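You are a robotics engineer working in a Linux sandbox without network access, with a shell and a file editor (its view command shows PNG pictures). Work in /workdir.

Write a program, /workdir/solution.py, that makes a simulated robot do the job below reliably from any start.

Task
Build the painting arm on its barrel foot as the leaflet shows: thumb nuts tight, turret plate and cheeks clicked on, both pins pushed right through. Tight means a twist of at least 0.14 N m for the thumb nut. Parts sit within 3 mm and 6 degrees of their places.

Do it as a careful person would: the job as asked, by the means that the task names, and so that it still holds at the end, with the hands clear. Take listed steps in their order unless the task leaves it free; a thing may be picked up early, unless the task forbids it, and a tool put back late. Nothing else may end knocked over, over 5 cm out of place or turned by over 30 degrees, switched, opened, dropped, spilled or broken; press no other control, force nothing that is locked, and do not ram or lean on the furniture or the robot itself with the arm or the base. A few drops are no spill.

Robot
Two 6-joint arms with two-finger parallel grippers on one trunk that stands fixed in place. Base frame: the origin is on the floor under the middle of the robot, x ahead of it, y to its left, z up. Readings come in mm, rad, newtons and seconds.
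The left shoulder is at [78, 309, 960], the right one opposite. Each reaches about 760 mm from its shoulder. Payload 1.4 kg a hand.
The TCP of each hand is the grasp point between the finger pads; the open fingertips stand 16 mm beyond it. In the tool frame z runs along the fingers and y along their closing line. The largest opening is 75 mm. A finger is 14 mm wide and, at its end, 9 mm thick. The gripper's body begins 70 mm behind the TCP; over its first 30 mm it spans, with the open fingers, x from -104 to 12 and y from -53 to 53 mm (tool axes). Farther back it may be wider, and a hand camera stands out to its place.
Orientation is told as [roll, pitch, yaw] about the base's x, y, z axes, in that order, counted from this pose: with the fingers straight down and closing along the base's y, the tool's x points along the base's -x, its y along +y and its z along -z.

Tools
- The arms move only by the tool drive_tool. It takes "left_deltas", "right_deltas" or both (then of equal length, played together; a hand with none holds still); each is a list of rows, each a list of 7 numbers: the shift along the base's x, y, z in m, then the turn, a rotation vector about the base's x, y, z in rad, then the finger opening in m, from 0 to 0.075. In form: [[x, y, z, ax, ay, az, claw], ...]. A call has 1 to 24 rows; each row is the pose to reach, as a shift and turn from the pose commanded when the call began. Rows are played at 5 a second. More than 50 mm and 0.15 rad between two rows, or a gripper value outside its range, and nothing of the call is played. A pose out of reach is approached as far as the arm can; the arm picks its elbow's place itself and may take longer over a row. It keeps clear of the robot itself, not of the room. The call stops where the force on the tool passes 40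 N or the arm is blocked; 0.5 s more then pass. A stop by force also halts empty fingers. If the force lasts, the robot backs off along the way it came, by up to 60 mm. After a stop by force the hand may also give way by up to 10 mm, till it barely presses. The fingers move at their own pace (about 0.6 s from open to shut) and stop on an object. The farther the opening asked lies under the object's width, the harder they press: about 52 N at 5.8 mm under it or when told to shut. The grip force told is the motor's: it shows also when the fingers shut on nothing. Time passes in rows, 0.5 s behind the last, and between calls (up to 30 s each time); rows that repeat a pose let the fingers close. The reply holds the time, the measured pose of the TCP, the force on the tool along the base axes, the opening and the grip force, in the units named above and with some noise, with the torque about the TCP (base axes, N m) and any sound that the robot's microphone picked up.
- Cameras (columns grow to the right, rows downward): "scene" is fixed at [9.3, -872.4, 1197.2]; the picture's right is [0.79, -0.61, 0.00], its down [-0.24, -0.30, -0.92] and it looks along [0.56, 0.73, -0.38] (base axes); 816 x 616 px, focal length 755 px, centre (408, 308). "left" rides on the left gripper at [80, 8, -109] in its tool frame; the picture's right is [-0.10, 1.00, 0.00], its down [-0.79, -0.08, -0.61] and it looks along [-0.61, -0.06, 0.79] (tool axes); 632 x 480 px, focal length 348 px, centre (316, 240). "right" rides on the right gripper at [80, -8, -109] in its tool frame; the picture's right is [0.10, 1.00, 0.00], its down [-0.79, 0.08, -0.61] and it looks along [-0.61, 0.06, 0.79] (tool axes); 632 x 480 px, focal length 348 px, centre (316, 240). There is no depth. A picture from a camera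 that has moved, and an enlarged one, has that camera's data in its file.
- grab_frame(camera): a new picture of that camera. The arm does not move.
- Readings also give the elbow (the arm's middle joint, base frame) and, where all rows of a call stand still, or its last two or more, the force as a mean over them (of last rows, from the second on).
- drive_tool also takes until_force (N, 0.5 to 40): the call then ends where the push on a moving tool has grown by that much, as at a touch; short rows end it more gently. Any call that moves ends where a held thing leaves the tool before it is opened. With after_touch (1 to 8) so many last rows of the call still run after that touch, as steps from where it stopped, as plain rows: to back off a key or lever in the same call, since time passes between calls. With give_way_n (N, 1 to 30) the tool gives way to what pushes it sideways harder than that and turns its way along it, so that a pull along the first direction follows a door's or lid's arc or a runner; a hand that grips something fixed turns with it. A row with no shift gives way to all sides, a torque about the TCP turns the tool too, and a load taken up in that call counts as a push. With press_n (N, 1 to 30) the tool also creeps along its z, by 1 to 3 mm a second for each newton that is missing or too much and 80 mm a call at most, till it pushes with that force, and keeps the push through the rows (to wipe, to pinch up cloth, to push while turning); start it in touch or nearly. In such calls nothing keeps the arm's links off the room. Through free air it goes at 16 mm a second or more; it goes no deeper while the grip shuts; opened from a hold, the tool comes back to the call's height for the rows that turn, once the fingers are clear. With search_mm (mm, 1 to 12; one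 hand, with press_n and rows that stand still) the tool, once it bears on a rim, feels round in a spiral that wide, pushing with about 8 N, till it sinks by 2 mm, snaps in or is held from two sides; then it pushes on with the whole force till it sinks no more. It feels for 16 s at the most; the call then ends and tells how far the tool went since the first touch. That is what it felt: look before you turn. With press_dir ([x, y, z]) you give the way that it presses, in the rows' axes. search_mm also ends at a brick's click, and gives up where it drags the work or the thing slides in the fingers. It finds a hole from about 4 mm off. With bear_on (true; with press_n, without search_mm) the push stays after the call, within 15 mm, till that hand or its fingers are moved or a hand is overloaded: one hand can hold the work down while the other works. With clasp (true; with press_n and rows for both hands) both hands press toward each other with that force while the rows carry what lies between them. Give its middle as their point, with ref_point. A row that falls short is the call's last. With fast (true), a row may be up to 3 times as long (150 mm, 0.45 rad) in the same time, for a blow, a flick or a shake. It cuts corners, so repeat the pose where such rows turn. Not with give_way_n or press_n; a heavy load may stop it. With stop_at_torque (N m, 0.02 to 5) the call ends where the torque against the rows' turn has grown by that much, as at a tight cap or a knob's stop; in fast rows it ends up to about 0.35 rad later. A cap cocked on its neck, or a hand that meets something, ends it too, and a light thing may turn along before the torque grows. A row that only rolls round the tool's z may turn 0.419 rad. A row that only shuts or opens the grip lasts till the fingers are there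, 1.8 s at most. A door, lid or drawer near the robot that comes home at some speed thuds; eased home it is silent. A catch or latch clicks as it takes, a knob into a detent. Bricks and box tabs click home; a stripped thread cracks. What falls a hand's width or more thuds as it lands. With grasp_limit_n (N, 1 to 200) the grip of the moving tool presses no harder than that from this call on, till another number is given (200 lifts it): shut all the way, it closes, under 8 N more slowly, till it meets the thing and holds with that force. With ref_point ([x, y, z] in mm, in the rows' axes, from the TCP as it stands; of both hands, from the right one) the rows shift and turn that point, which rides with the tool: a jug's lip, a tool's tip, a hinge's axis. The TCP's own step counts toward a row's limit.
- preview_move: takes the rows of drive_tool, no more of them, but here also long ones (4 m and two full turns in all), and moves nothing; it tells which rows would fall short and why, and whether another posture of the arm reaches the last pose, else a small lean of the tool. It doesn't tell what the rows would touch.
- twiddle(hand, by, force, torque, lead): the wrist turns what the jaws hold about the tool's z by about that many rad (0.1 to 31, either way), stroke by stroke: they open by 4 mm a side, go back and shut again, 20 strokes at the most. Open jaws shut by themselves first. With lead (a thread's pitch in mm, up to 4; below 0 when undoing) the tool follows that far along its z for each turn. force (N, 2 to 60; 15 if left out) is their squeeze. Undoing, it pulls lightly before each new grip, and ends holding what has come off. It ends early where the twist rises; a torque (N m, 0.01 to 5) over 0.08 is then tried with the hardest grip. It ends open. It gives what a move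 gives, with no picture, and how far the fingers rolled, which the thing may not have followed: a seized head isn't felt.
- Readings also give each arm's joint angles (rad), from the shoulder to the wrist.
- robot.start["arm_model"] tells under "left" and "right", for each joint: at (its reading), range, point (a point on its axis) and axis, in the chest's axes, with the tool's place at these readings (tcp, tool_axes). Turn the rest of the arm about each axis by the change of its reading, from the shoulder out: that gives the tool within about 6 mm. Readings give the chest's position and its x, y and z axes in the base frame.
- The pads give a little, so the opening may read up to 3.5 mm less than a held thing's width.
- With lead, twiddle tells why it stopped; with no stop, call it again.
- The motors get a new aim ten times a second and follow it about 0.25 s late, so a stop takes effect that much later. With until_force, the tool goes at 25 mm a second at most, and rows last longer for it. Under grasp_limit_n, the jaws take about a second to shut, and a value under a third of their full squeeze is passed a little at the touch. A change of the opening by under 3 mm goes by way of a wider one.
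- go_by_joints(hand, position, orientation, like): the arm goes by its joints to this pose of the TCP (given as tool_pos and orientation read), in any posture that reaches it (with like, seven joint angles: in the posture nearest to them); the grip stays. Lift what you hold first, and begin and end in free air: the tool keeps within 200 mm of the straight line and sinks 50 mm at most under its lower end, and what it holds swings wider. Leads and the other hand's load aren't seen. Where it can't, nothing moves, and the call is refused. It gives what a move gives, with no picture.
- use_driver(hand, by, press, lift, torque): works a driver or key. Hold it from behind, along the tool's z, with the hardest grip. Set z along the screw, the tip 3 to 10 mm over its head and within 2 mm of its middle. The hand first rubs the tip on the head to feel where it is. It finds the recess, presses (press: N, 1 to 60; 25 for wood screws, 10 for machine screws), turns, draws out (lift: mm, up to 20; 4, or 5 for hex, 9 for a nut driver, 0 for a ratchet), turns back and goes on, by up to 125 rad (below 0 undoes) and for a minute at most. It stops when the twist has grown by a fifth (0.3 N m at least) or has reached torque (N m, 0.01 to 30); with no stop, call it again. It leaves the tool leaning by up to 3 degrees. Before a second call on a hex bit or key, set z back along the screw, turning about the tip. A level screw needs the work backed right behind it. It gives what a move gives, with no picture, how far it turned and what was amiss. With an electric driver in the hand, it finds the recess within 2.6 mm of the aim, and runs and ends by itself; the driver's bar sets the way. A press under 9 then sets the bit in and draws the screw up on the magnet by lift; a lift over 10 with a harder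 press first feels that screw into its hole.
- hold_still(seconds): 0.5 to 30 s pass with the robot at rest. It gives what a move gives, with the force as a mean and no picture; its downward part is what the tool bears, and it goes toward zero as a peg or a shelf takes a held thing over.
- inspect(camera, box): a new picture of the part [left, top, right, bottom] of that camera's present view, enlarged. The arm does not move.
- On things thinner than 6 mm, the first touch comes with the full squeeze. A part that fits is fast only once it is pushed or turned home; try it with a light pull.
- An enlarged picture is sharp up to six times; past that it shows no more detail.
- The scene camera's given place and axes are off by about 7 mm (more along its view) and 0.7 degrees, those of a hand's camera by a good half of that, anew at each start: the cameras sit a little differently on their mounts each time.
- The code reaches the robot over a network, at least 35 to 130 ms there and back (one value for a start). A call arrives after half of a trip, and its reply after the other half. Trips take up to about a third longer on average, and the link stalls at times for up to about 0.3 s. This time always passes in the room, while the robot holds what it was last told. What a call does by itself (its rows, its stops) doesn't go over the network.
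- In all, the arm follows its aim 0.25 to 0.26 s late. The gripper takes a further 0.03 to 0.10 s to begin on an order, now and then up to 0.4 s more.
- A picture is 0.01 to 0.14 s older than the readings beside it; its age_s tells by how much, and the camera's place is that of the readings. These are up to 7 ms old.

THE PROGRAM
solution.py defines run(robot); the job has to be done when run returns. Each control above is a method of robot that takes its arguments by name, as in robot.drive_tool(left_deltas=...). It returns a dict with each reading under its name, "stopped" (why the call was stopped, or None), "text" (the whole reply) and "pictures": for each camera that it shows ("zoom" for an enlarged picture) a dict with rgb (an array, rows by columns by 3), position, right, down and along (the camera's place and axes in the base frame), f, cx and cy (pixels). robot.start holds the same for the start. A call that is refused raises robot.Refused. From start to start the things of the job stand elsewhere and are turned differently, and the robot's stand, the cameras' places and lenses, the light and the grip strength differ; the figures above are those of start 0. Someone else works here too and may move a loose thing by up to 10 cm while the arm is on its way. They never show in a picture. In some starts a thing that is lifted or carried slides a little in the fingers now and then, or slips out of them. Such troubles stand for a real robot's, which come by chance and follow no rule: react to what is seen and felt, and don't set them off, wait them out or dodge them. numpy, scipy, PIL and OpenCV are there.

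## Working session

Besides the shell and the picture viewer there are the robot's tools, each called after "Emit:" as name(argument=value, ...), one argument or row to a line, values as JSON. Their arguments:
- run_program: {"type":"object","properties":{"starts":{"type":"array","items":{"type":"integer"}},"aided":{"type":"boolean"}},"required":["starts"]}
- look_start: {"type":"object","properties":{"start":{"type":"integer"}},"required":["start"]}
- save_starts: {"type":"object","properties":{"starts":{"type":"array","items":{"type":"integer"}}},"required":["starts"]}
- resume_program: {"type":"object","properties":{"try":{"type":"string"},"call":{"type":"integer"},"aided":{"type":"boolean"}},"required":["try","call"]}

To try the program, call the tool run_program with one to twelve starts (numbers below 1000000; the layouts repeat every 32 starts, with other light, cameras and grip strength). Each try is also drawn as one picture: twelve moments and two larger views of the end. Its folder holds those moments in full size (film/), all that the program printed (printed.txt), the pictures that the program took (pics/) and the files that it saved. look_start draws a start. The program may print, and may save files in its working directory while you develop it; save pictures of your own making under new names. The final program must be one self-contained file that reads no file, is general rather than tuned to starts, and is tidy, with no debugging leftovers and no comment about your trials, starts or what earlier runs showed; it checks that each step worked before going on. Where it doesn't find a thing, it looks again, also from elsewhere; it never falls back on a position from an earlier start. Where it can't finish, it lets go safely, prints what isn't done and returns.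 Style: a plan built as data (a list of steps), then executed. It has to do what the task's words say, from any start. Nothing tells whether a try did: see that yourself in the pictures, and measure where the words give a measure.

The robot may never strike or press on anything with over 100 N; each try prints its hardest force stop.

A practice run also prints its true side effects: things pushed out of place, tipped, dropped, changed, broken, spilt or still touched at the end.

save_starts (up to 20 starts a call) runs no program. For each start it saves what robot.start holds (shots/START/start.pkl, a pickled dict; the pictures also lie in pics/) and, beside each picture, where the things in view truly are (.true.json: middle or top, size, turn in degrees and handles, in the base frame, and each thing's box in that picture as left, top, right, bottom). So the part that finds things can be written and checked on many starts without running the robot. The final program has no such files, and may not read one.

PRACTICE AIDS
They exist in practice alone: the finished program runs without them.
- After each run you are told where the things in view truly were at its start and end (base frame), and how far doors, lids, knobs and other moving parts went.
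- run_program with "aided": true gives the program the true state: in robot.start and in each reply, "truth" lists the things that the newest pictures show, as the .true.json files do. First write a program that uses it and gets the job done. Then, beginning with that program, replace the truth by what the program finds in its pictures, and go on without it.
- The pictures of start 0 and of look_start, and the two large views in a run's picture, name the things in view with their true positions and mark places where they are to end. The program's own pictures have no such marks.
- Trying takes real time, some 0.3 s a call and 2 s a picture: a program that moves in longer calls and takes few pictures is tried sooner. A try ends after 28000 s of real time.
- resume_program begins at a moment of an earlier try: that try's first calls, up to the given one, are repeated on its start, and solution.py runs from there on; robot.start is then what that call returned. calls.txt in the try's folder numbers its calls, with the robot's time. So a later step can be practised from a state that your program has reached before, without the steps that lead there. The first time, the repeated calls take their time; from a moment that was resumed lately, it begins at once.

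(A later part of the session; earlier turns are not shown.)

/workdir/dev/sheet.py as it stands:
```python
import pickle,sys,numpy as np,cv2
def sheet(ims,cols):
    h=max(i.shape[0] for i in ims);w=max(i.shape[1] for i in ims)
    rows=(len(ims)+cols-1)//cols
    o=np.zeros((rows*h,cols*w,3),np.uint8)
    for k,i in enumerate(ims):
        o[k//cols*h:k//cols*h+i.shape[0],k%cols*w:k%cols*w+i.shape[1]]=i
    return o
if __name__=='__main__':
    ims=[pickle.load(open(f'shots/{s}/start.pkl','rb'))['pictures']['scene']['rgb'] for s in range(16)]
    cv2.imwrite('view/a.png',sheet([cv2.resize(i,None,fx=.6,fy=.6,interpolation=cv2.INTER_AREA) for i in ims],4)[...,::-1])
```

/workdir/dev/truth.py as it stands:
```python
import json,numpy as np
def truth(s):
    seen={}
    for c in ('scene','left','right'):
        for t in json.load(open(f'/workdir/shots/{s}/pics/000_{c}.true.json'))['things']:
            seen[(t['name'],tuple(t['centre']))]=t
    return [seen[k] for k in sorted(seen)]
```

View /workdir/view/a.png

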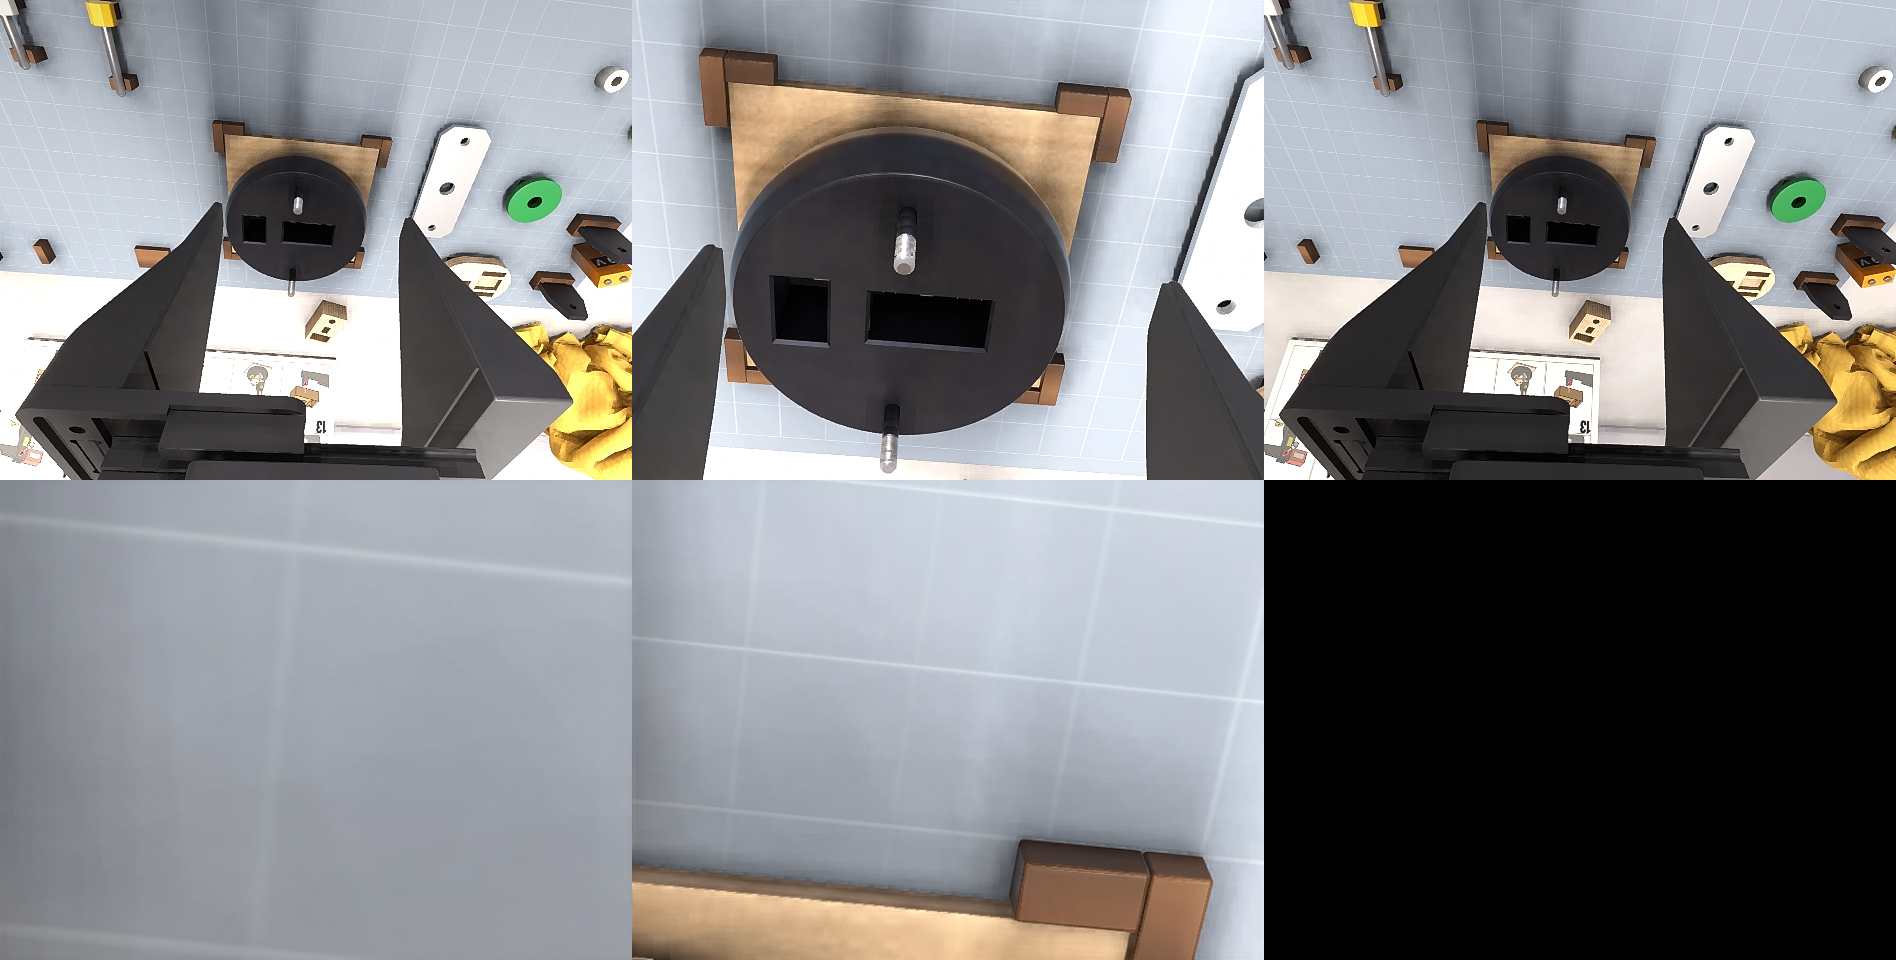

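```bash
cd /workdir
python3 - <<'E'
import pickle,numpy as np
from scipy.spatial.transform import Rotation as Ro
np.set_printoptions(precision=3,suppress=True,linewidth=150)
for s in (0,1,5):
  d=pickle.load(open(f'shots/{s}/start.pkl','rb'))
  for h in ('left','right'):
    m=d['arm_model'][h];q=np.array(m['at']);P=np.array(m['point']);A=np.array(m['axis'])
    # carry back to q=(0,0,0,pi/2,pi/2,pi/2,0)
    q0=np.array([0,0,0,np.pi/2,np.pi/2,np.pi/2,0]);R=np.eye(3);t=np.zeros(3);out=[]
    for i in range(7):
        out.append((R@P[i]+t,R@A[i]))
        if i==2: continue
        r=Ro.from_rotvec(A[i]/np.linalg.norm(A[i])*(q0[i]-q[i])).as_matrix()
        t=t+R@(P[i]-r@P[i]);R=R@r
    print(s,h,np.round([o[0] for o in out],1).tolist(),R@m['tcp']+t,(R@np.array(m['tool_axes']).T).round(3).tolist())
    if s==0: print(np.round([o[1] for o in out],3).tolist())
    c=d['pictures'][h];Rt=Ro.from_euler('xyz',d[h+'_orientation']).as_matrix()@np.diag([-1,1,-1.])
    print('  cam',Rt.T@(c['position']-d[h+'_tool_pos']),Rt.T@c['right'],Rt.T@c['down'],Rt.T@c['along'])
E
```

```text
0 left [[60.0, 300.0, -40.9], [80.0, 300.0, 0.0], [80.0, 300.0, 0.0], [80.0, 299.9, 264.0], [325.0, 300.0, 324.0], [364.5, 300.0, 250.0], [325.0, 300.0, 214.7]] [281.025 299.961  83.738] [[-1.0, -0.0, 0.0], [-0.0, 1.0, 0.0], [-0.0, 0.0, -1.0]]
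[[0.0, 0.0, -1.0], [-0.0, 1.0, 0.0], [0.0, 0.0, 0.0], [-0.0, 1.0, 0.0], [-0.0, 1.0, 0.0], [1.0, 0.0, 0.0], [-0.0, -0.0, 1.0]]
  cam [  80.098    7.705 -109.289] [-0.097  0.995  0.   ] [-0.787 -0.077 -0.612] [-0.609 -0.059  0.791]
0 right [[60.0, -300.0, -40.9], [80.0, -300.0, 0.0], [80.0, -300.0, 0.0], [80.0, -300.0, 264.0], [325.0, -300.0, 324.0], [364.5, -300.1, 250.0], [325.0, -300.0, 214.7]] [ 280.953 -300.028   83.72 ] [[-1.0, 0.0, -0.0], [0.0, 1.0, 0.0], [0.0, 0.0, -1.0]]
[[0.0, 0.0, 1.0], [0.0, 1.0, 0.0], [0.0, 0.0, 0.0], [0.0, 1.0, 0.0], [0.0, 1.0, 0.0], [-1.0, 0.0, 0.0], [-0.0, 0.0, -1.0]]
  cam [  80.098   -7.593 -109.2  ] [ 0.098  0.995 -0.002] [-0.787  0.077 -0.612] [-0.609  0.062  0.791]
1 left [[60.0, 300.0, -40.9], [80.0, 300.0, -0.0], [80.0, 300.0, -0.0], [80.1, 300.0, 264.0], [325.0, 300.0, 324.0], [364.5, 300.1, 249.9], [325.0, 300.1, 214.7]] [280.933 299.999  83.729] [[-1.0, -0.0, -0.0], [-0.0, 1.0, 0.0], [0.0, -0.0, -1.0]]
  cam [  80.203    7.487 -109.239] [-0.098  0.995 -0.001] [-0.787 -0.078 -0.612] [-0.609 -0.059  0.791]
1 right [[60.0, -300.0, -40.9], [80.0, -300.0, -0.0], [80.0, -300.0, -0.0], [80.0, -300.0, 263.9], [325.0, -299.9, 324.0], [364.6, -300.0, 250.0], [325.0, -300.0, 214.7]] [ 281.059 -300.001   83.645] [[-1.0, -0.0, 0.0], [-0.0, 1.0, 0.0], [-0.0, 0.0, -1.0]]
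  cam [  80.14    -7.026 -109.16 ] [ 0.098  0.995 -0.001] [-0.787  0.077 -0.611] [-0.609  0.061  0.791]
5 left [[60.0, 300.0, -40.9], [80.0, 299.9, 0.0], [80.0, 299.9, 0.0], [80.0, 300.0, 264.0], [325.0, 300.0, 323.9], [364.5, 300.0, 250.0], [325.0, 300.0, 214.6]] [281.007 300.049  83.65 ] [[-1.0, 0.0, -0.0], [-0.0, 1.0, 0.0], [0.0, 0.0, -1.0]]
  cam [  79.384    8.062 -109.388] [-0.098  0.995  0.001] [-0.787 -0.076 -0.612] [-0.609 -0.06   0.791]
5 right [[60.0, -300.0, -40.9], [80.0, -299.9, 0.0], [80.0, -299.9, 0.0], [80.0, -300.0, 264.0], [324.9, -300.0, 324.0], [364.4, -300.0, 250.0], [325.0, -300.0, 214.7]] [ 280.963 -299.96    83.673] [[-1.0, 0.0, -0.0], [0.0, 1.0, 0.0], [-0.0, 0.0, -1.0]]
  cam [  80.301   -8.312 -109.283] [0.099 0.995 0.   ] [-0.788  0.078 -0.611] [-0.608  0.06   0.791]
```

```bash
cd /workdir; cat > dev/kin.py <<'E'
import numpy as np
from scipy.spatial.transform import Rotation as Ro
def rot(v): return Ro.from_rotvec(v).as_matrix()
def rx(a): c,s=np.cos(a),np.sin(a); return np.array([[1,0,0],[0,c,-s],[0,s,c]])
def ry(a): c,s=np.cos(a),np.sin(a); return np.array([[c,0,s],[0,1,0],[-s,0,c]])
def rz(a): c,s=np.cos(a),np.sin(a); return np.array([[c,-s,0],[s,c,0],[0,0,1]])
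def pose(p=(0,0,0),R=np.eye(3)):
    T=np.eye(4);T[:3,:3]=R;T[:3,3]=p;return T
def inv(T): return pose(-T[:3,:3].T@T[:3,3],T[:3,:3].T)
def logR(R): return Ro.from_matrix(R).as_rotvec()
DOWN=np.diag([-1.,1,-1])
SIDE={'right':1,'left':-1}
LO=np.array([-2.583,-1.536,0.035,-1.536,0.035,-2.059]);HI=np.array([3.019,2.059,3.054,1.536,3.107,2.059])
def fk(h,q):
    s=SIDE[h];A=rz(s*q[0]);p=np.array([60,-300*s,960.])+A@[20,0,0]
    p=p+A@ry(q[1])@[0,0,264]+A@ry(q[1]+q[2]-np.pi/2)@[245,0,60]
    W=A@ry(q[1]+q[2]+q[3]-np.pi);p=p+W@[0,0,-74]
    R=W@rx(-s*(q[4]-np.pi/2))@rz(-s*q[5])@DOWN
    return pose(p+R@[44,0,166.3],R)
def ik(h,T):
    s=SIDE[h];R=T[:3,:3];w=T[:3,3]-R@[44,0,166.3]-[60,-300*s,960]
    az=np.arctan2(w[1],w[0]);L=rz(-az)@R@DOWN
    pitch=np.arctan2(L[0,2],L[2,2]);N=ry(-pitch)@L
    a5=np.arctan2(-N[1,2],N[2,2]);a6=np.arctan2(-N[0,1],N[0,0])
    r=np.hypot(w[0],w[1])-20+74*np.sin(pitch);z=w[2]+74*np.cos(pitch)
    d=np.hypot(r,z);F=np.hypot(245,60);c=(d*d-264**2-F*F)/(2*264*F)
    if abs(c)>=1: return None
    e=np.arccos(c);q2=np.arctan2(r,z)-np.arctan2(F*np.sin(e),264+F*c);q3=e+np.arctan2(60,245)
    return np.array([s*az,q2,q3,np.pi+pitch-q2-q3,np.pi/2-s*a5,-s*a6])
def read_pose(r,h): return pose(r[h+'_tool_pos'],Ro.from_euler('xyz',r[h+'_orientation']).as_matrix()@DOWN)
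def read_q(r,h): return np.delete(r[h+'_joint angles'],2)
E
python3 - <<'E'
import sys;sys.path.insert(0,'dev')
from kin import *
import pickle
np.set_printoptions(precision=3,suppress=True,linewidth=150)
d=pickle.load(open('shots/1/start.pkl','rb'))
for h in SIDE:
    q=read_q(d,h);print(fk(h,q)[:3,3],d[h+'_tool_pos'],ik(h,read_pose(d,h))-q)
    q=np.array([.3,.8,.9,1.1,1.2,.7]);print(ik(h,fk(h,q))-q)
print('min pitch (deg) for 0.08 rad margin at J4; rows z, cols r; roll 0')
print('    ',list(range(300,760,30)))
for z in (745,770,800,830,860,900,940,980,1020):
    o=[]
    for r in range(300,760,30):
        for t in range(-30,91):
            q=ik('right',pose([60+r,-300,z],ry(-np.radians(t))@DOWN))
            if q is not None and (q>LO+.08).all() and (q<HI-.08).all() and q[2]>.45: o.append(t);break
        else: o.append(99)
    print(z,' '.join(f'{x:4d}' for x in o))
E
```

```text
[269.838 -43.416 985.002] [269.6, -43.8, 985.0] [-0.001 -0.001  0.001  0.    -0.001 -0.001]
[-0. -0.  0. -0.  0.  0.]
[312.516 242.198 984.479] [312.8, 242.1, 984.8] [-0.     0.    -0.002  0.001  0.     0.002]
[-0. -0.  0. -0.  0.  0.]
min pitch (deg) for 0.08 rad margin at J4; rows z, cols r; roll 0
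     [300, 330, 360, 390, 420, 450, 480, 510, 540, 570, 600, 630, 660, 690, 720, 750]
745  -30  -30  -27  -22  -16   -9   -2    6   13   20   27   34   42   51   62   99
770  -30  -30  -26  -20  -15   -9   -1    6   13   20   27   34   42   51   61   78
800  -30  -29  -24  -18  -13   -7    0    7   14   21   28   35   43   51   61   75
830  -30  -26  -21  -16  -11   -5    1    8   15   22   29   36   44   52   61   73
860  -27  -22  -17  -13   -8   -3    3   10   17   24   31   38   45   53   62   73
900  -20  -16  -12   -8   -3    1    7   13   20   27   34   40   47   55   64   75
940  -13  -10   -6   -2    2    6   11   17   24   30   37   43   50   58   66   77
980   -5   -2    1    4    7   11   16   22   28   35   41   47   54   61   69   80
1020    4    6    8   11   14   17   22   27   33   39   45   51   58   65   73   84
```

```bash
cd /workdir; python3 - <<'E'
import sys;sys.path.insert(0,'dev')
from truth import *
for s in range(16):
    T=truth(s);o=[]
    for t in T:
        c=t['centre'];r=min(np.hypot(c[0]-60,c[1]-y) for y in(300,-300))
        if r>585 or r<260: o.append(f"{t['name']} {r:.0f} ({c[0]:.0f},{c[1]:.0f}) yaw{t['yaw']:.0f} T{t['tilt']}")
    print(s,'; '.join(o))
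E
cat > solution.py <<'E'
import sys,pickle,time
sys.path.insert(0,'/workdir/dev')
from kin import *
def run(robot):
    last=robot.start;cmd={h:read_pose(last,h) for h in SIDE};log=[]
    b=[t for t in robot.start['truth'] if t['name']=='bridge plate'][0]['centre'];O=np.array([b[0]+35,b[1]-95,752])
    wid={h:75 for h in SIDE}
    def move(h,T,w=None):
        nonlocal last
        if w is not None: wid[h]=w
        C=cmd[h];d=T[:3,3]-C[:3,3];a=logR(T[:3,:3]@C[:3,:3].T)
        n=int(max(np.linalg.norm(d)/40,np.linalg.norm(a)/.13))+2
        last=robot.drive_tool(**{h+'_deltas':[[*(d*min(i+1,n)/n/1e3),*(a*min(i+1,n)/n),wid[h]/1e3] for i in range(min(n+2,24))]})
        cmd[h]=T
        if last['stopped'] or 'out of reach' in last['text']: print(last['text'])
    def shot(h,cam,box=None,tag=''):
        r=robot.inspect(camera=cam,box=box) if box else robot.grab_frame(camera=cam)
        p=list(r['pictures'].values())[0]
        log.append(dict(h=h,cam=cam,tag=tag,pic=p,cmd=cmd[h].copy(),T=read_pose(last,h),q=read_q(last,h),w=last[h+'_width'],F=last[h+'_force'],tq=last[h+'_wrist_torque']))
    rng=np.random.default_rng(1)
    for h in SIDE:
        s=SIDE[h];home=pose([250,-s*400,1000],DOWN)
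        move(h,home)
    for h in SIDE:
        s=SIDE[h];home=pose([250,-s*400,1000],DOWN);k=0
        while k<22:
            p=O+[rng.uniform(-130,80),-s*rng.uniform(-60,280),rng.uniform(150,190)]
            T=pose(p,rz(rng.uniform(-1,1)+s*.3)@ry(-rng.uniform(-.2,.6))@rx(rng.uniform(-.2,.2))@DOWN);q=ik(h,T)
            if q is None or (q<LO+.1).any() or (q>HI-.1).any() or q[2]<.5: continue
            k+=1;move(h,T);shot(h,h,tag='tour')
            print(h,np.round(log[-1]['q']-q,3),np.round(log[-1]['T'][:3,3]-p,1),log[-1]['F'])
        move(h,home)
    pickle.dump(dict(O=O,log=log),open('log.pkl','wb'))
E
```

```text
0 turret plate 610 (630,82) yaw-90 T0; upper link 593 (640,-425) yaw-90 T0; wrist block 717 (735,-59) yaw162 T0
1 base servo 237 (286,227) yaw26 T0; forearm 596 (609,-69) yaw154 T90; wrist block 591 (618,105) yaw-133 T0
2 forearm 613 (621,-53) yaw37 T11
3 battery 698 (713,54) yaw127 T90; forearm 645 (697,-197) yaw175 T90; wrist block 651 (711,-317) yaw-37 T26
4 forearm 639 (694,-381) yaw40 T0; wrist block 662 (688,-90) yaw125 T0
5 wrist block 598 (603,-50) yaw76 T24
6 forearm 657 (700,-153) yaw105 T90; spacer 632 (692,318) yaw-7 T0
7 forearm 619 (676,-239) yaw-100 T0
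8 wrist block 605 (635,112) yaw48 T22
9 battery 199 (254,344) yaw-140 T0; elbow pin 253 (290,-195) yaw-90 T0; spacer 250 (308,330) yaw112 T0; thumb nut 251 (306,250) yaw-164 T0; wrist block 218 (265,-375) yaw-38 T19
10 spacer 237 (269,189) yaw32 T0
11 base servo 148 (208,-290) yaw-90 T0; elbow pin 230 (290,-295) yaw-90 T0; shoulder pin 245 (296,-235) yaw-90 T0
12 base servo 668 (700,108) yaw-98 T0; turret plate 594 (630,132) yaw-90 T0
13 wrist block 594 (590,-32) yaw-174 T20
14 wrist block 252 (307,-351) yaw49 T0
15 
```

Emit:
run_program(
  starts=[5,11],
  aided=true,
)

```text
start 5: the program ran to its end; ended at 125 s after 92 calls; force stops 0; side effects: none; picture: runs/005_start5/film.png
truly, at the start (base frame, mm): base servo middle [426.0, 196.0, 782.0], turned -83.0 degrees; battery middle [290.0, 36.0, 776.0], turned -36.0 degrees; spacer middle [350.0, 2.0, 758.0], turned -108.0 degrees; spacer middle [577.0, 179.0, 758.0], turned 141.0 degrees; bridge plate middle [425.0, 20.0, 762.0], turned -90.0 degrees; bearing ring middle [430.0, 100.0, 763.0], turned -90.0 degrees; upper link middle [540.0, -425.0, 809.0], turned -90.0 degrees; forearm middle [577.0, -346.0, 763.0], turned -155.0 degrees; shoulder pin middle [346.0, -235.0, 767.0], turned -90.0 degrees; elbow pin middle [340.0, -295.0, 767.0], turned -90.0 degrees; wrist block middle [603.0, -50.0, 756.0], turned 76.0 degrees; wrist servo middle [571.0, -209.0, 767.0], turned 144.0 degrees; pink wrist brush middle [380.0, -415.0, 799.0], turned -90.0 degrees; thumb nut middle [366.0, 113.0, 758.0], turned -70.0 degrees; thumb nut middle [442.0, 279.0, 746.0], turned -15.0 degrees; turret plate middle [530.0, 82.0, 765.0], turned -90.0 degrees
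truly, at the end (base frame, mm): base servo middle [426.0, 196.0, 782.0], turned -83.0 degrees; battery middle [290.0, 36.0, 776.0], turned -36.0 degrees; spacer middle [350.0, 2.0, 758.0], turned -108.0 degrees; spacer middle [577.0, 179.0, 758.0], turned 141.0 degrees; bridge plate middle [425.0, 20.0, 762.0], turned -90.0 degrees; bearing ring middle [430.0, 100.0, 763.0], turned -90.0 degrees; upper link middle [540.0, -425.0, 809.0], turned -90.0 degrees; forearm middle [577.0, -346.0, 763.0], turned -155.0 degrees; shoulder pin middle [346.0, -235.0, 767.0], turned -90.0 degrees; elbow pin middle [340.0, -295.0, 767.0], turned -90.0 degrees; wrist block middle [603.0, -50.0, 756.0], turned 76.0 degrees; wrist servo middle [571.0, -209.0, 767.0], turned 144.0 degrees; pink wrist brush middle [380.0, -415.0, 799.0], turned -90.0 degrees; thumb nut middle [366.0, 113.0, 758.0], turned -70.0 degrees; turret plate middle [530.0, 82.0, 765.0], turned -90.0 degrees; shoulder cheek middle [455.0, 175.0, 780.0], turned -90.0 degrees
.5, -0.5, -0.9]
right [ 0.002 -0.017  0.022 -0.011 -0.004 -0.007] [-1.7  1.5  1.6] [-3.7, -0.5, -0.9]
right [ 0.002  0.004 -0.016  0.014  0.002 -0.003] [-0.4  0.6  2.6] [-2.9, -1.4, -1.7]
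right [-0.002 -0.002 -0.001  0.001  0.001 -0.002] [ 0.1 -1.1  0.7] [0.9, 0.3, 0.2]
right [ 0.005 -0.008  0.007  0.002  0.005 -0.001] [-2.2 -0.2  1.1] [-1.7, -0.8, -0.3]
right [0.002 0.005 0.001 0.002 0.006 0.001] [-0.9 -0.5 -1.8] [0.3, -0.2, -0.3]
right [-0.001 -0.004  0.005 -0.002  0.005 -0.005] [ 0.5 -1.1  0.5] [-2.2, -1.2, -0.3]
right [ 0.002  0.002 -0.009  0.006 -0.003 -0.006] [0.7 1.3 1.4] [-2.2, -0.2, 0.3]
right [ 0.001  0.001  0.011 -0.002 -0.002  0.006] [-2.6  1.2 -2.8] [2.2, -1.8, 1.2]
left [-0.003  0.     0.003 -0.001 -0.006 -0.004] [-0.6  0.9 -1.6] [-2.1, 1.5, -0.3]
left [-0.     0.001 -0.002 -0.001  0.002  0.006] [0.8 0.  0.4] [-3.2, 1.9, 0.2]
left [ 0.001 -0.012  0.018 -0.007 -0.002 -0.004] [-1.9  1.8  0.1] [-1.6, 2.8, -0.8]
left [-0.003 -0.003  0.002 -0.003  0.005 -0.003] [1.4 2.2 0.7] [-2.7, 0.8, -0.3]
left [-0.003 -0.    -0.001 -0.003 -0.005 -0.006] [0.8 0.  0.5] [2.5, -0.5, -0.3]
left [ 0.002 -0.006  0.011 -0.012  0.006 -0.005] [ 0.1  0.2 -0.3] [-2.6, 2.1, 0.4]
left [-0.002  0.001 -0.008  0.009 -0.006  0.002] [-0.2 -0.1  1.2] [0.6, 0.1, 0.8]
left [-0.001 -0.    -0.    -0.005  0.004  0.002] [ 1.2 -0.3 -0.2] [-2.7, 3.2, -0.8]
left [-0.003  0.001 -0.012  0.009 -0.008 -0.003] [-0.1 -0.1  2.8] [-2.5, 2.7, -1.5]
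left [-0.002  0.002  0.002  0.002  0.004 -0.009] [ 0.2  2.3 -1.1] [2.1, -1.7, 1.0]
left [-0.002  0.005 -0.006  0.008 -0.007 -0.007] [-0.4  0.3 -0.3] [1.8, -1.3, -0.2]
left [-0.    -0.007  0.009 -0.004 -0.009  0.006] [-1.4 -0.8  0.5] [0.3, -0.6, 0.3]
left [-0.003  0.006 -0.013  0.008  0.002  0.005] [0.5 1.1 0.6] [2.6, -1.4, -0.1]
left [-0.001  0.01  -0.006  0.003  0.    -0.007] [ 0.9  0.3 -1.9] [3.5, -1.3, 0.1]
left [-0.008 -0.004  0.002  0.007 -0.003 -0.002] [2.1 3.6 1.2] [1.6, 0.0, 0.5]
left [-0.003  0.    -0.001 -0.003 -0.002 -0.009] [1.8 0.9 0.1] [-2.1, 1.4, -0.1]
left [-0.003  0.018 -0.032  0.014 -0.006 -0.009] [ 1.6 -1.6  0. ] [-2.0, 3.2, -0.8]
left [-0.001 -0.005  0.004  0.003  0.001 -0.009] [-1.6  1.6  0.4] [1.7, -0.4, 0.2]
left [ 0.001 -0.003  0.003 -0.002  0.001  0.006] [-0.3  0.   0.3] [-2.1, 1.0, 0.1]
left [-0.003 -0.004  0.001 -0.002 -0.006 -0.007] [0.1 0.1 1.1] [-1.5, 1.5, -1.4]
left [ 0.001 -0.002 -0.004  0.004 -0.003 -0.006] [-0.5 -0.3  1.3] [-1.3, 0.3, 0.1]
left [-0.003 -0.007  0.01  -0.008  0.001  0.003] [0.1 0.8 0.7] [-1.4, 1.7, -0.6]

start 11: the program ran to its end; ended at 123 s after 92 calls; force stops 0; side effects: none; picture: runs/005_start11/film.png
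truly, at the start (base frame, mm): base servo middle [208.0, -290.0, 770.0], turned -90.0 degrees; battery middle [258.0, -109.0, 776.0], turned -62.0 degrees; spacer middle [320.0, -35.0, 758.0], turned -104.0 degrees; spacer middle [580.0, 158.0, 746.0], turned 7.0 degrees; bridge plate middle [375.0, 20.0, 762.0], turned -90.0 degrees; bearing ring middle [380.0, 100.0, 763.0], turned -90.0 degrees; upper link middle [490.0, -425.0, 809.0], turned -90.0 degrees; forearm middle [485.0, -333.0, 771.0], turned -138.0 degrees; shoulder pin middle [296.0, -235.0, 767.0], turned -90.0 degrees; elbow pin middle [290.0, -295.0, 767.0], turned -90.0 degrees; wrist block middle [579.0, -219.0, 751.0], turned 30.0 degrees; wrist servo middle [293.0, -430.0, 767.0], turned 10.0 degrees; pink wrist brush middle [330.0, -415.0, 799.0], turned -90.0 degrees; thumb nut middle [357.0, 153.0, 758.0], turned -70.0 degrees; thumb nut middle [350.0, 206.0, 758.0], turned 61.0 degrees; turret plate middle [480.0, 82.0, 765.0], turned -90.0 degrees
truly, at the end (base frame, mm): base servo middle [208.0, -290.0, 770.0], turned -90.0 degrees; battery middle [258.0, -109.0, 776.0], turned -62.0 degrees; spacer middle [320.0, -35.0, 758.0], turned -104.0 degrees; spacer middle [580.0, 158.0, 746.0], turned 7.0 degrees; bridge plate middle [375.0, 20.0, 762.0], turned -90.0 degrees; bearing ring middle [380.0, 100.0, 763.0], turned -90.0 degrees; upper link middle [490.0, -425.0, 809.0], turned -90.0 degrees; forearm middle [485.0, -333.0, 771.0], turned -138.0 degrees; shoulder pin middle [296.0, -235.0, 767.0], turned -90.0 degrees; elbow pin middle [290.0, -295.0, 767.0], turned -90.0 degrees; wrist block middle [579.0, -219.0, 751.0], turned 30.0 degrees; wrist servo middle [293.0,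 -430.0, 767.0], turned 10.0 degrees; pink wrist brush middle [330.0, -415.0, 799.0], turned -90.0 degrees; thumb nut middle [357.0, 153.0, 758.0], turned -70.0 degrees; thumb nut middle [350.0, 206.0, 758.0], turned 61.0 degrees; turret plate middle [480.0, 82.0, 765.0], turned -90.0 degrees
5  0.003  0.003 -0.005  0.002  0.001] [ 0.4 -1.7 -1.6] [2.1, 0.5, 0.8]
right [ 0.002 -0.002  0.005 -0.009 -0.001 -0.006] [ 0.5  0.7 -0.5] [-2.8, -0.5, -0.6]
right [ 0.    -0.01   0.014 -0.008  0.007 -0.005] [-0.1 -1.1  0.4] [-1.1, -0.4, 0.4]
right [-0.001  0.004 -0.002  0.006 -0.002  0.002] [-0.9 -0.3 -1.6] [0.5, 1.6, -0.6]
right [-0.005 -0.006  0.001  0.003  0.002 -0.009] [-0.7 -2.6  1.2] [-1.8, -0.4, -0.5]
right [-0.001 -0.01   0.006  0.002  0.006 -0.004] [-0.7 -1.8  1.6] [1.2, 1.3, 0.4]
right [ 0.003 -0.01   0.014 -0.012  0.007  0.003] [-0.1  0.2 -0. ] [-4.5, -0.3, -0.8]
right [ 0.002 -0.01   0.007 -0.004 -0.003 -0.007] [-0.6  0.7  1.6] [-3.3, -1.3, -0.8]
left [ 0.001 -0.     0.003  0.002 -0.004 -0.005] [-1.5 -0.5 -0.5] [-2.1, 0.5, 0.0]
left [ 0.002 -0.003  0.003 -0.004 -0.003  0.002] [-0.2 -1.5  0.4] [-1.6, 1.4, -0.3]
left [-0.002  0.001 -0.002  0.002  0.003  0.003] [ 0.1  1.  -0.2] [1.7, -1.3, 1.0]
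left [ 0.    -0.005  0.004  0.006 -0.005 -0.01 ] [-2.1  1.3  0.2] [-0.8, 2.8, -0.2]
left [ 0.002 -0.01   0.009 -0.007  0.005  0.006] [-0.5  0.3  0.7] [-1.1, 0.8, -0.4]
left [ 0.001  0.006 -0.011  0.009 -0.009 -0.004] [-0.4 -1.1  0.2] [-0.7, 2.0, 0.0]
left [ 0.003 -0.008  0.002  0.     0.004  0.006] [-0.8 -1.1  2.9] [-0.5, -0.6, 1.4]
left [-0.005  0.005 -0.004 -0.003 -0.008 -0.008] [ 1.5 -0.9 -0.2] [1.6, -0.1, -0.7]
left [-0.006 -0.     0.002 -0.002  0.004 -0.011] [ 1.8  2.4 -0.4] [-2.2, 1.5, -0.8]
left [ 0.003  0.001 -0.002  0.011 -0.001  0.005] [-2.1 -1.2 -0.2] [-1.3, 1.1, -0.9]
left [ 0.002 -0.004  0.011 -0.011  0.004  0.002] [-0.4 -0.3 -1.2] [-0.1, 0.5, 1.2]
left [ 0.    -0.005  0.006  0.    -0.006 -0.001] [-2.1 -0.2  1.2] [-0.8, 0.0, 0.9]
left [-0.     0.006 -0.006  0.007  0.006 -0.005] [ 0.2  1.  -0.6] [1.1, -0.4, -0.5]
left [-0.002  0.001  0.001  0.003 -0.008 -0.008] [-1.3  0.8 -0.7] [1.8, -1.1, 0.4]
left [-0.002  0.    -0.001  0.    -0.007  0.004] [-0.2 -0.9 -0.1] [-3.0, 0.9, -1.6]
left [-0.001  0.001 -0.004  0.     0.008  0.003] [1.6 1.  1.3] [-0.4, 0.9, -0.3]
left [-0.     0.     0.004  0.001  0.004 -0.009] [-1.5  1.3 -1.1] [1.2, 0.7, -0.4]
left [-0.001  0.008 -0.007  0.005 -0.006 -0.003] [ 0.3 -0.4 -0.9] [-1.1, 0.8, 0.2]
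left [-0.001 -0.002 -0.002  0.008  0.003  0.001] [0.6 1.2 0.5] [-0.4, 2.2, 0.6]
left [-0.     0.001 -0.009  0.005 -0.005 -0.007] [ 0.3 -1.   1.7] [-2.1, 1.8, -0.5]
left [-0.001 -0.01   0.014 -0.004 -0.005 -0.006] [-1.4  1.   1.1] [-3.0, 2.6, -0.6]
left [-0.004  0.004 -0.002 -0.001 -0.001 -0.008] [ 0.8  0.6 -0.8] [-0.9, 1.2, -0.4]
```

```bash
ls /workdir/runs
```

```text
002_start1
003_start0
004_start0
005_start11
005_start5
```

```bash
cd /workdir; ls -l --time-style=full-iso runs/005_start5 runs/005_start11 | cut -c30-; ls -l --time-style=full-iso runs/005_start*/pics/00[14]*json | cut -c30-; df -h /workdir | tail -1; python3 -c "
import sys;sys.path.insert(0,'dev')
from sheet import *
L=pickle.load(open('runs/005_start5/log.pkl','rb'))['log'][:3]+pickle.load(open('runs/005_start11/log.pkl','rb'))['log'][22:25]
cv2.imwrite('view/a.png',sheet([l['pic']['rgb'] for l in L],3)[...,::-1])"
```

```text
1936 1970-01-01 00:00:00.000000000 +0000 calls.txt
4096 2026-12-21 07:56:51.071164696 +0000 film
5288 1970-01-01 00:00:00.000000000 +0000 film.png
1722 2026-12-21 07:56:17.635163543 +0000 log.pkl
4096 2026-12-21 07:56:14.793245492 +0000 pics
3693 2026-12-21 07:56:14.811163446 +0000 printed.txt
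1800 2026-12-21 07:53:36.394805863 +0000 solution.py



1938 1970-01-01 00:00:00.000000000 +0000 calls.txt
4096 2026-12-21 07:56:50.807164686 +0000 film
7096 1970-01-01 00:00:00.000000000 +0000 film.png
1722 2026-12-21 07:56:15.507163470 +0000 log.pkl
4096 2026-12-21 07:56:12.392196941 +0000 pics
3663 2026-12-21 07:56:12.419163363 +0000 printed.txt
1800 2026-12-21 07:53:32.222471979 +0000 solution.py
/dev/vda        252G  1.6G   80G   2% /ls: cannot access 'runs/005_start*/pics/00[14]*json': No such file or directory
```

View /workdir/view/a.png

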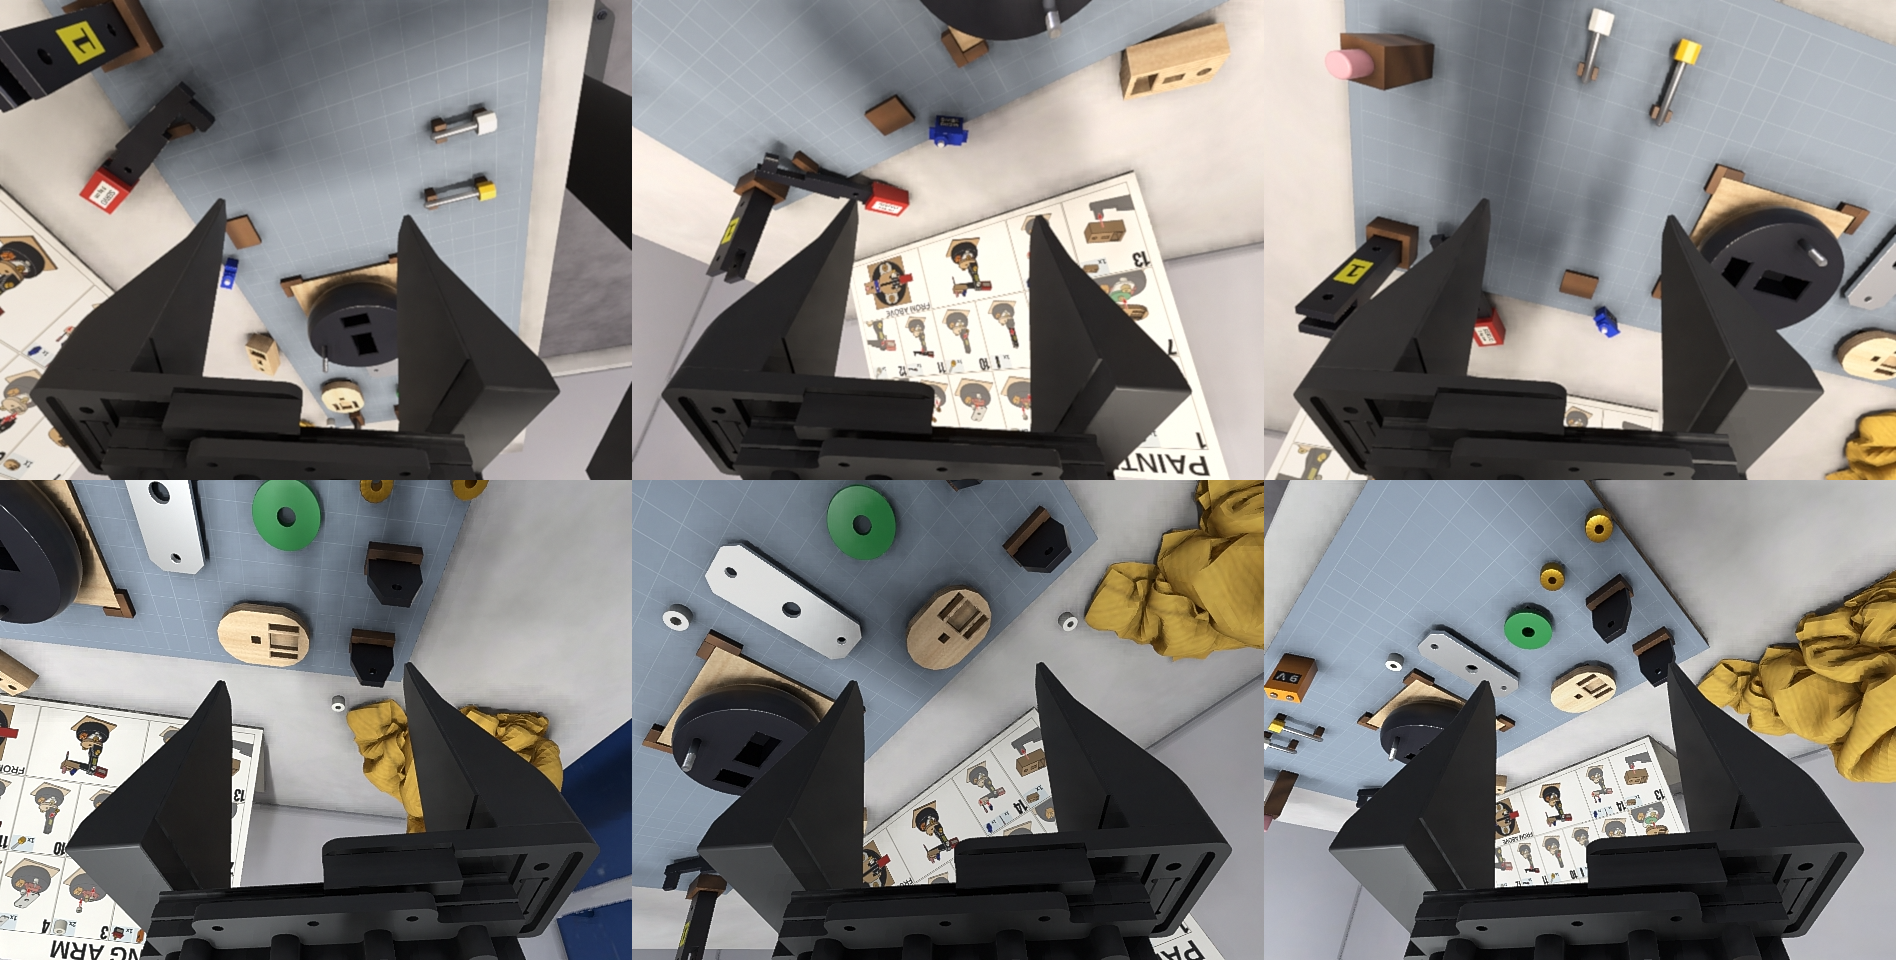

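```bash
cd /workdir; cat > dev/cam.py <<'E'
from kin import *
import cv2
class View:
    def __init__(s,p,O=(0,0,0)):
        s.rgb=p['rgb'];s.f,s.cx,s.cy=p['f'],p['cx'],p['cy']
        U,_,V=np.linalg.svd(np.column_stack([p['right'],p['down'],p['along']]))
        s.T=pose(np.array(p['position'])-O,U@V)
    def px(s,X):
        c=(np.asarray(X,float)-s.T[:3,3])@s.T[:3,:3]
        return np.stack([s.cx+s.f*c[...,0]/c[...,2],s.cy+s.f*c[...,1]/c[...,2]],-1)
    def ray(s,uv):
        uv=np.asarray(uv,float)
        return np.stack([(uv[...,0]-s.cx)/s.f,(uv[...,1]-s.cy)/s.f,np.ones(uv.shape[:-1])],-1)@s.T[:3,:3].T
    def on(s,uv,z=0,axis=2):
        d=s.ray(uv);return s.T[:3,3]+d*((z-s.T[axis,3])/d[...,axis])[...,None]
    def rect(s,o,eu,ev,w,h):
        u,v=np.meshgrid(np.arange(w),np.arange(h));X=np.array(o)+u[...,None]*np.array(eu)+v[...,None]*np.array(ev)
        p=(s.px(X)-.5).astype(np.float32)
        return cv2.remap(s.rgb,p[...,0],p[...,1],cv2.INTER_CUBIC)
E
python3 - <<'E'
import sys;sys.path.insert(0,'dev')
from cam import *
import pickle
from truth import *
ims=[]
for s in (4,9):
    d=pickle.load(open(f'shots/{s}/start.pkl','rb'));b=[t for t in truth(s) if t['name']=='bridge plate'][0]['centre'];O=np.array([b[0]+35,b[1]-95,752])
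    v=View(d['pictures']['scene'],O)
    im=v.rect([160,350,0],[0,-.5,0],[-.5,0,0],1600,760)
    for x in range(-200,151,50): cv2.putText(im,str(x),(0,int((160-x)*2)),0,.5,(255,0,0));cv2.line(im,(0,int((160-x)*2)),(60,int((160-x)*2)),(255,0,0))
    for y in range(-400,351,50): cv2.putText(im,str(y),(int((350-y)*2),20),0,.5,(255,0,0));cv2.line(im,(int((350-y)*2),0),(int((350-y)*2),40),(255,0,0))
    ims.append(im)
cv2.imwrite('view/a.png',np.vstack(ims)[...,::-1])
E
```

```text
(no output)
```

View /workdir/view/a.png

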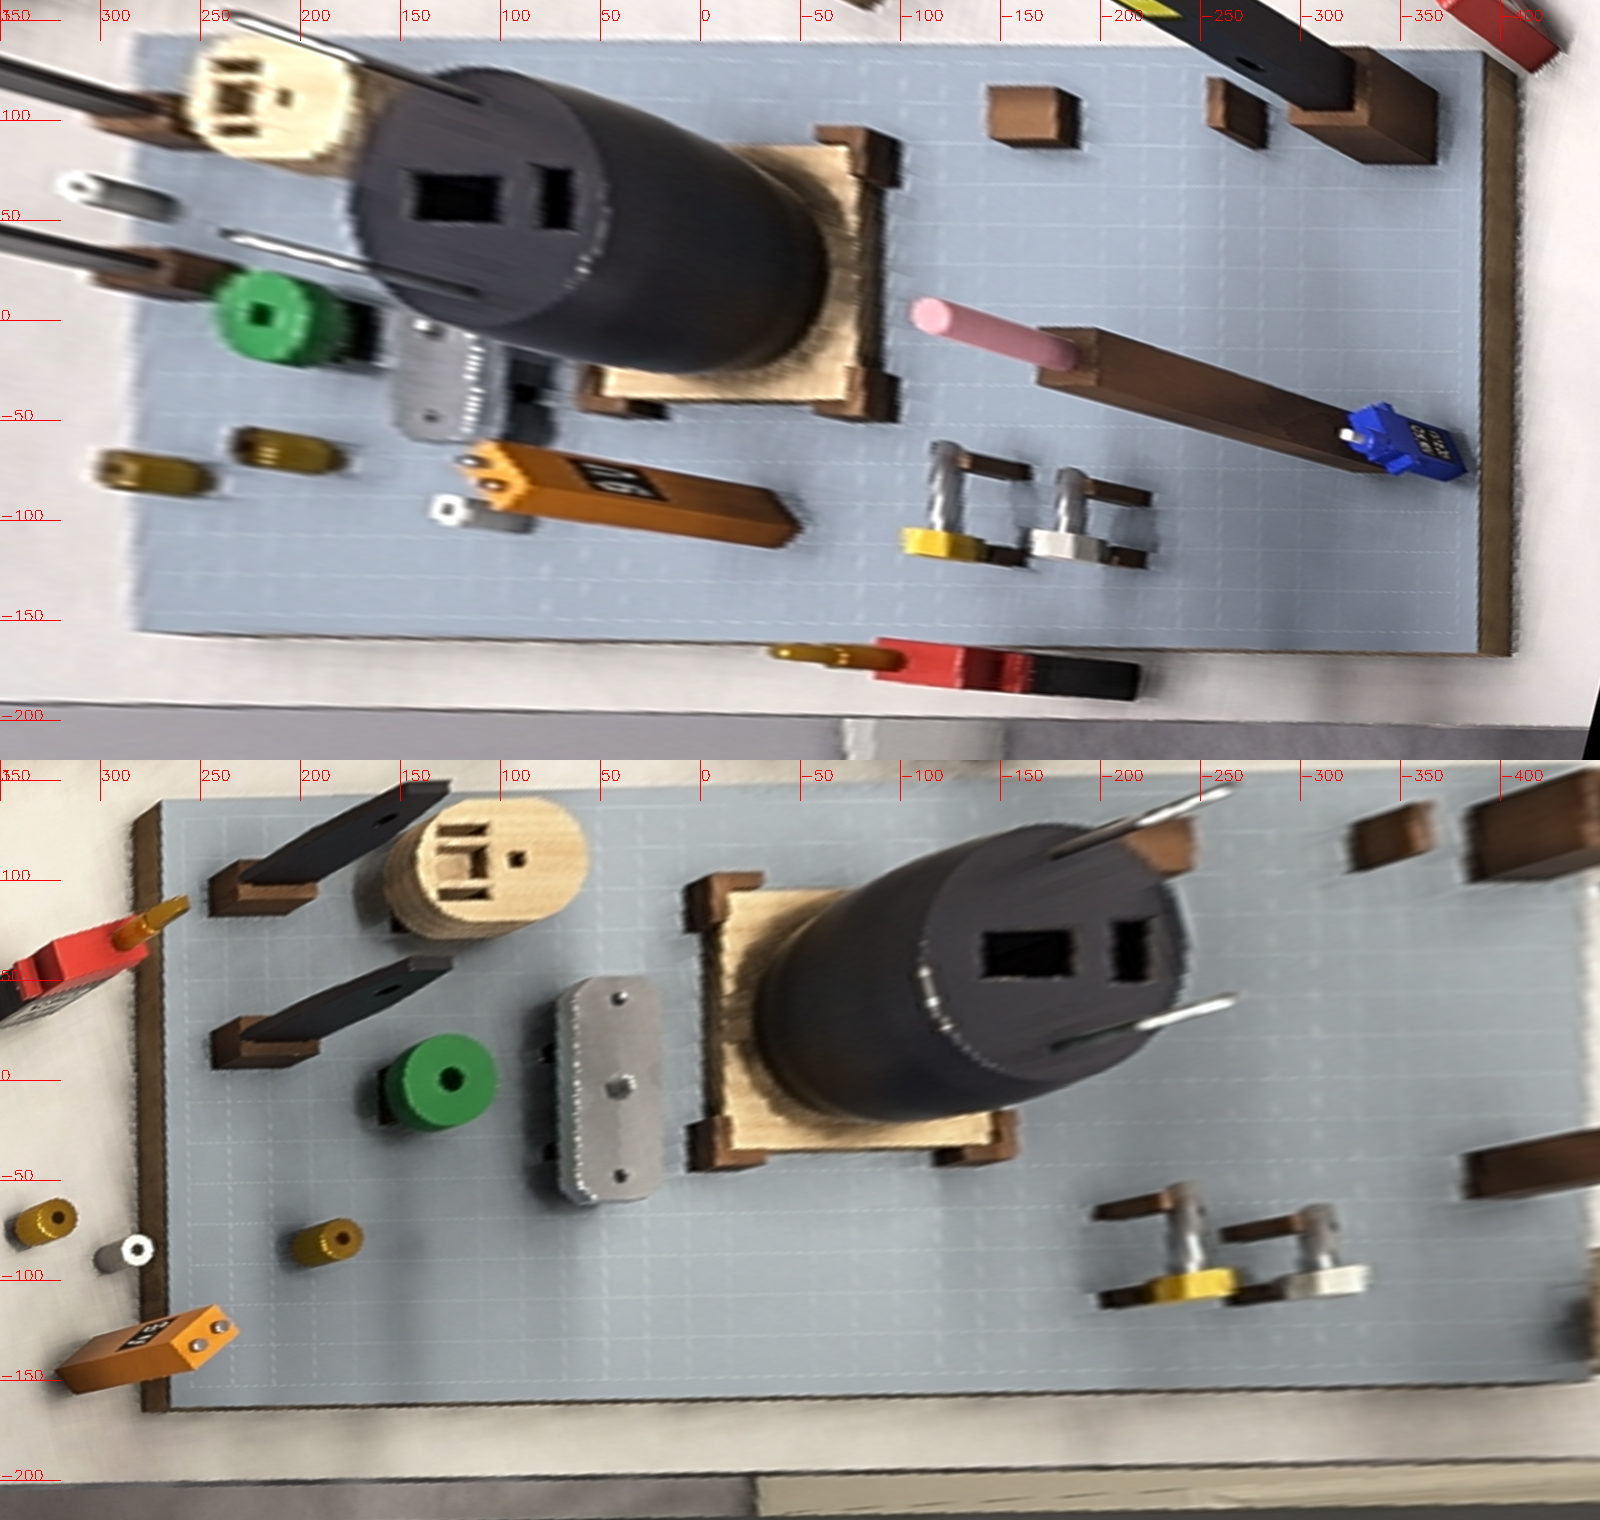

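```bash
cd /workdir; cat > dev/g1.py <<'E'
from cam import *
import pickle
def ridges(v,sig=1.1):
    g=np.log(v.rgb.astype(np.float32).sum(2)+30)
    g=cv2.GaussianBlur(g,(0,0),sig)
    gx=cv2.Sobel(g,-1,1,0,ksize=1)/2;gy=cv2.Sobel(g,-1,0,1,ksize=1)/2
    xx=cv2.Sobel(g,-1,2,0,ksize=1);yy=cv2.Sobel(g,-1,0,2,ksize=1);xy=cv2.Sobel(g,-1,1,1,ksize=3)/4
    c=cv2.GaussianBlur(v.rgb.astype(np.float32),(0,0),1.5)
    m=((c[...,2]>c[...,0]*1.08)&(c[...,2]<c[...,0]*1.6)&(c[...,1]>c[...,0]*1.03)&(c[...,1]>55)).astype(np.uint8)
    m=cv2.erode(m,np.ones((7,7)))>0
    return g,gx,gy,xx,yy,xy,m
def vp(v):
    g,gx,gy,xx,yy,xy,m=ridges(v)
    lam=-(xx+yy)/2+np.hypot((xx-yy)/2,xy)
    r=np.clip(lam,0,.01)*m
    lsd=cv2.createLineSegmentDetector(0,1.0,0.6)
    L=lsd.detect(np.clip(cv2.GaussianBlur(r,(0,0),.8)*60000,0,255).astype(np.uint8))[0][:,0]
    ln=np.hypot(L[:,0]-L[:,2],L[:,1]-L[:,3]);L=L[ln>12];ln=ln[ln>12]
    for s in (.12,.08,.05,.03,.02,.01,.01):
        a=v.ray(L[:,:2]+.5);b=v.ray(L[:,2:]+.5);n=np.cross(a,b);n/=np.linalg.norm(n,axis=1)[:,None]
        k=np.abs(n[:,:2]).argmin(1);e=np.eye(3)[k];res=(n*e).sum(1);w=ln/(1+(res/s)**2)**2
        J=np.cross(n,e);d=np.linalg.solve((J*w[:,None]).T@J+1e-3*np.eye(3),-(J*w[:,None]).T@res)
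        v.T[:3,:3]=rot(d)@v.T[:3,:3]
    return r
if __name__=='__main__':
    ims=[]
    for s,ks in((5,(0,2,30)),(11,(22,24,3))):
        D=pickle.load(open(f'runs/005_start{s}/log.pkl','rb'))
        for k,l in enumerate(D['log']):
            v=View(l['pic'],D['O']);R0=v.T[:3,:3].copy();r=vp(v)
            if k%4==0: print(s,k,np.degrees(logR(v.T[:3,:3]@R0.T)).round(2))
            if k in ks[:2]:
                im=v.rect([160,350,0],[0,-.8,0],[-.8,0,0],1000,420);ims.append(im)
    from sheet import sheet
    cv2.imwrite('view/a.png',sheet(ims,2)[...,::-1])
E
python3 dev/g1.py
```

```text
5 0 [ 0.68  1.81 -1.45]
5 4 [-2.44  1.93 -1.63]
5 8 [ 0.81  1.78 -1.45]
5 12 [ 1.88  0.76 -0.8 ]
5 16 [ 1.66  1.14 -1.  ]
5 20 [-0.91  2.71 -1.41]
5 24 [-0.07 -1.76  1.79]
5 28 [-0.98 -0.    1.38]
5 32 [ 0.54 -1.92  1.75]
5 36 [ 0.97 -0.82  2.36]
5 40 [ 0.45 -1.78  1.98]
11 0 [-0.09 -1.35 -2.65]
11 4 [ 0.23 -0.18 -2.3 ]
11 8 [ 0.68 -0.06 -1.89]
11 12 [ 1.2  -1.79 -2.03]
11 16 [ 0.68 -1.04 -2.41]
11 20 [-0.18 -0.18 -2.15]
11 24 [ 2.01 -1.84 -1.38]
11 28 [ 1.23 -2.01 -0.9 ]
11 32 [ 1.46 -2.7  -1.98]
11 36 [ 2.95 -1.32 -1.82]
11 40 [ 0.82 -2.69 -0.46]
```

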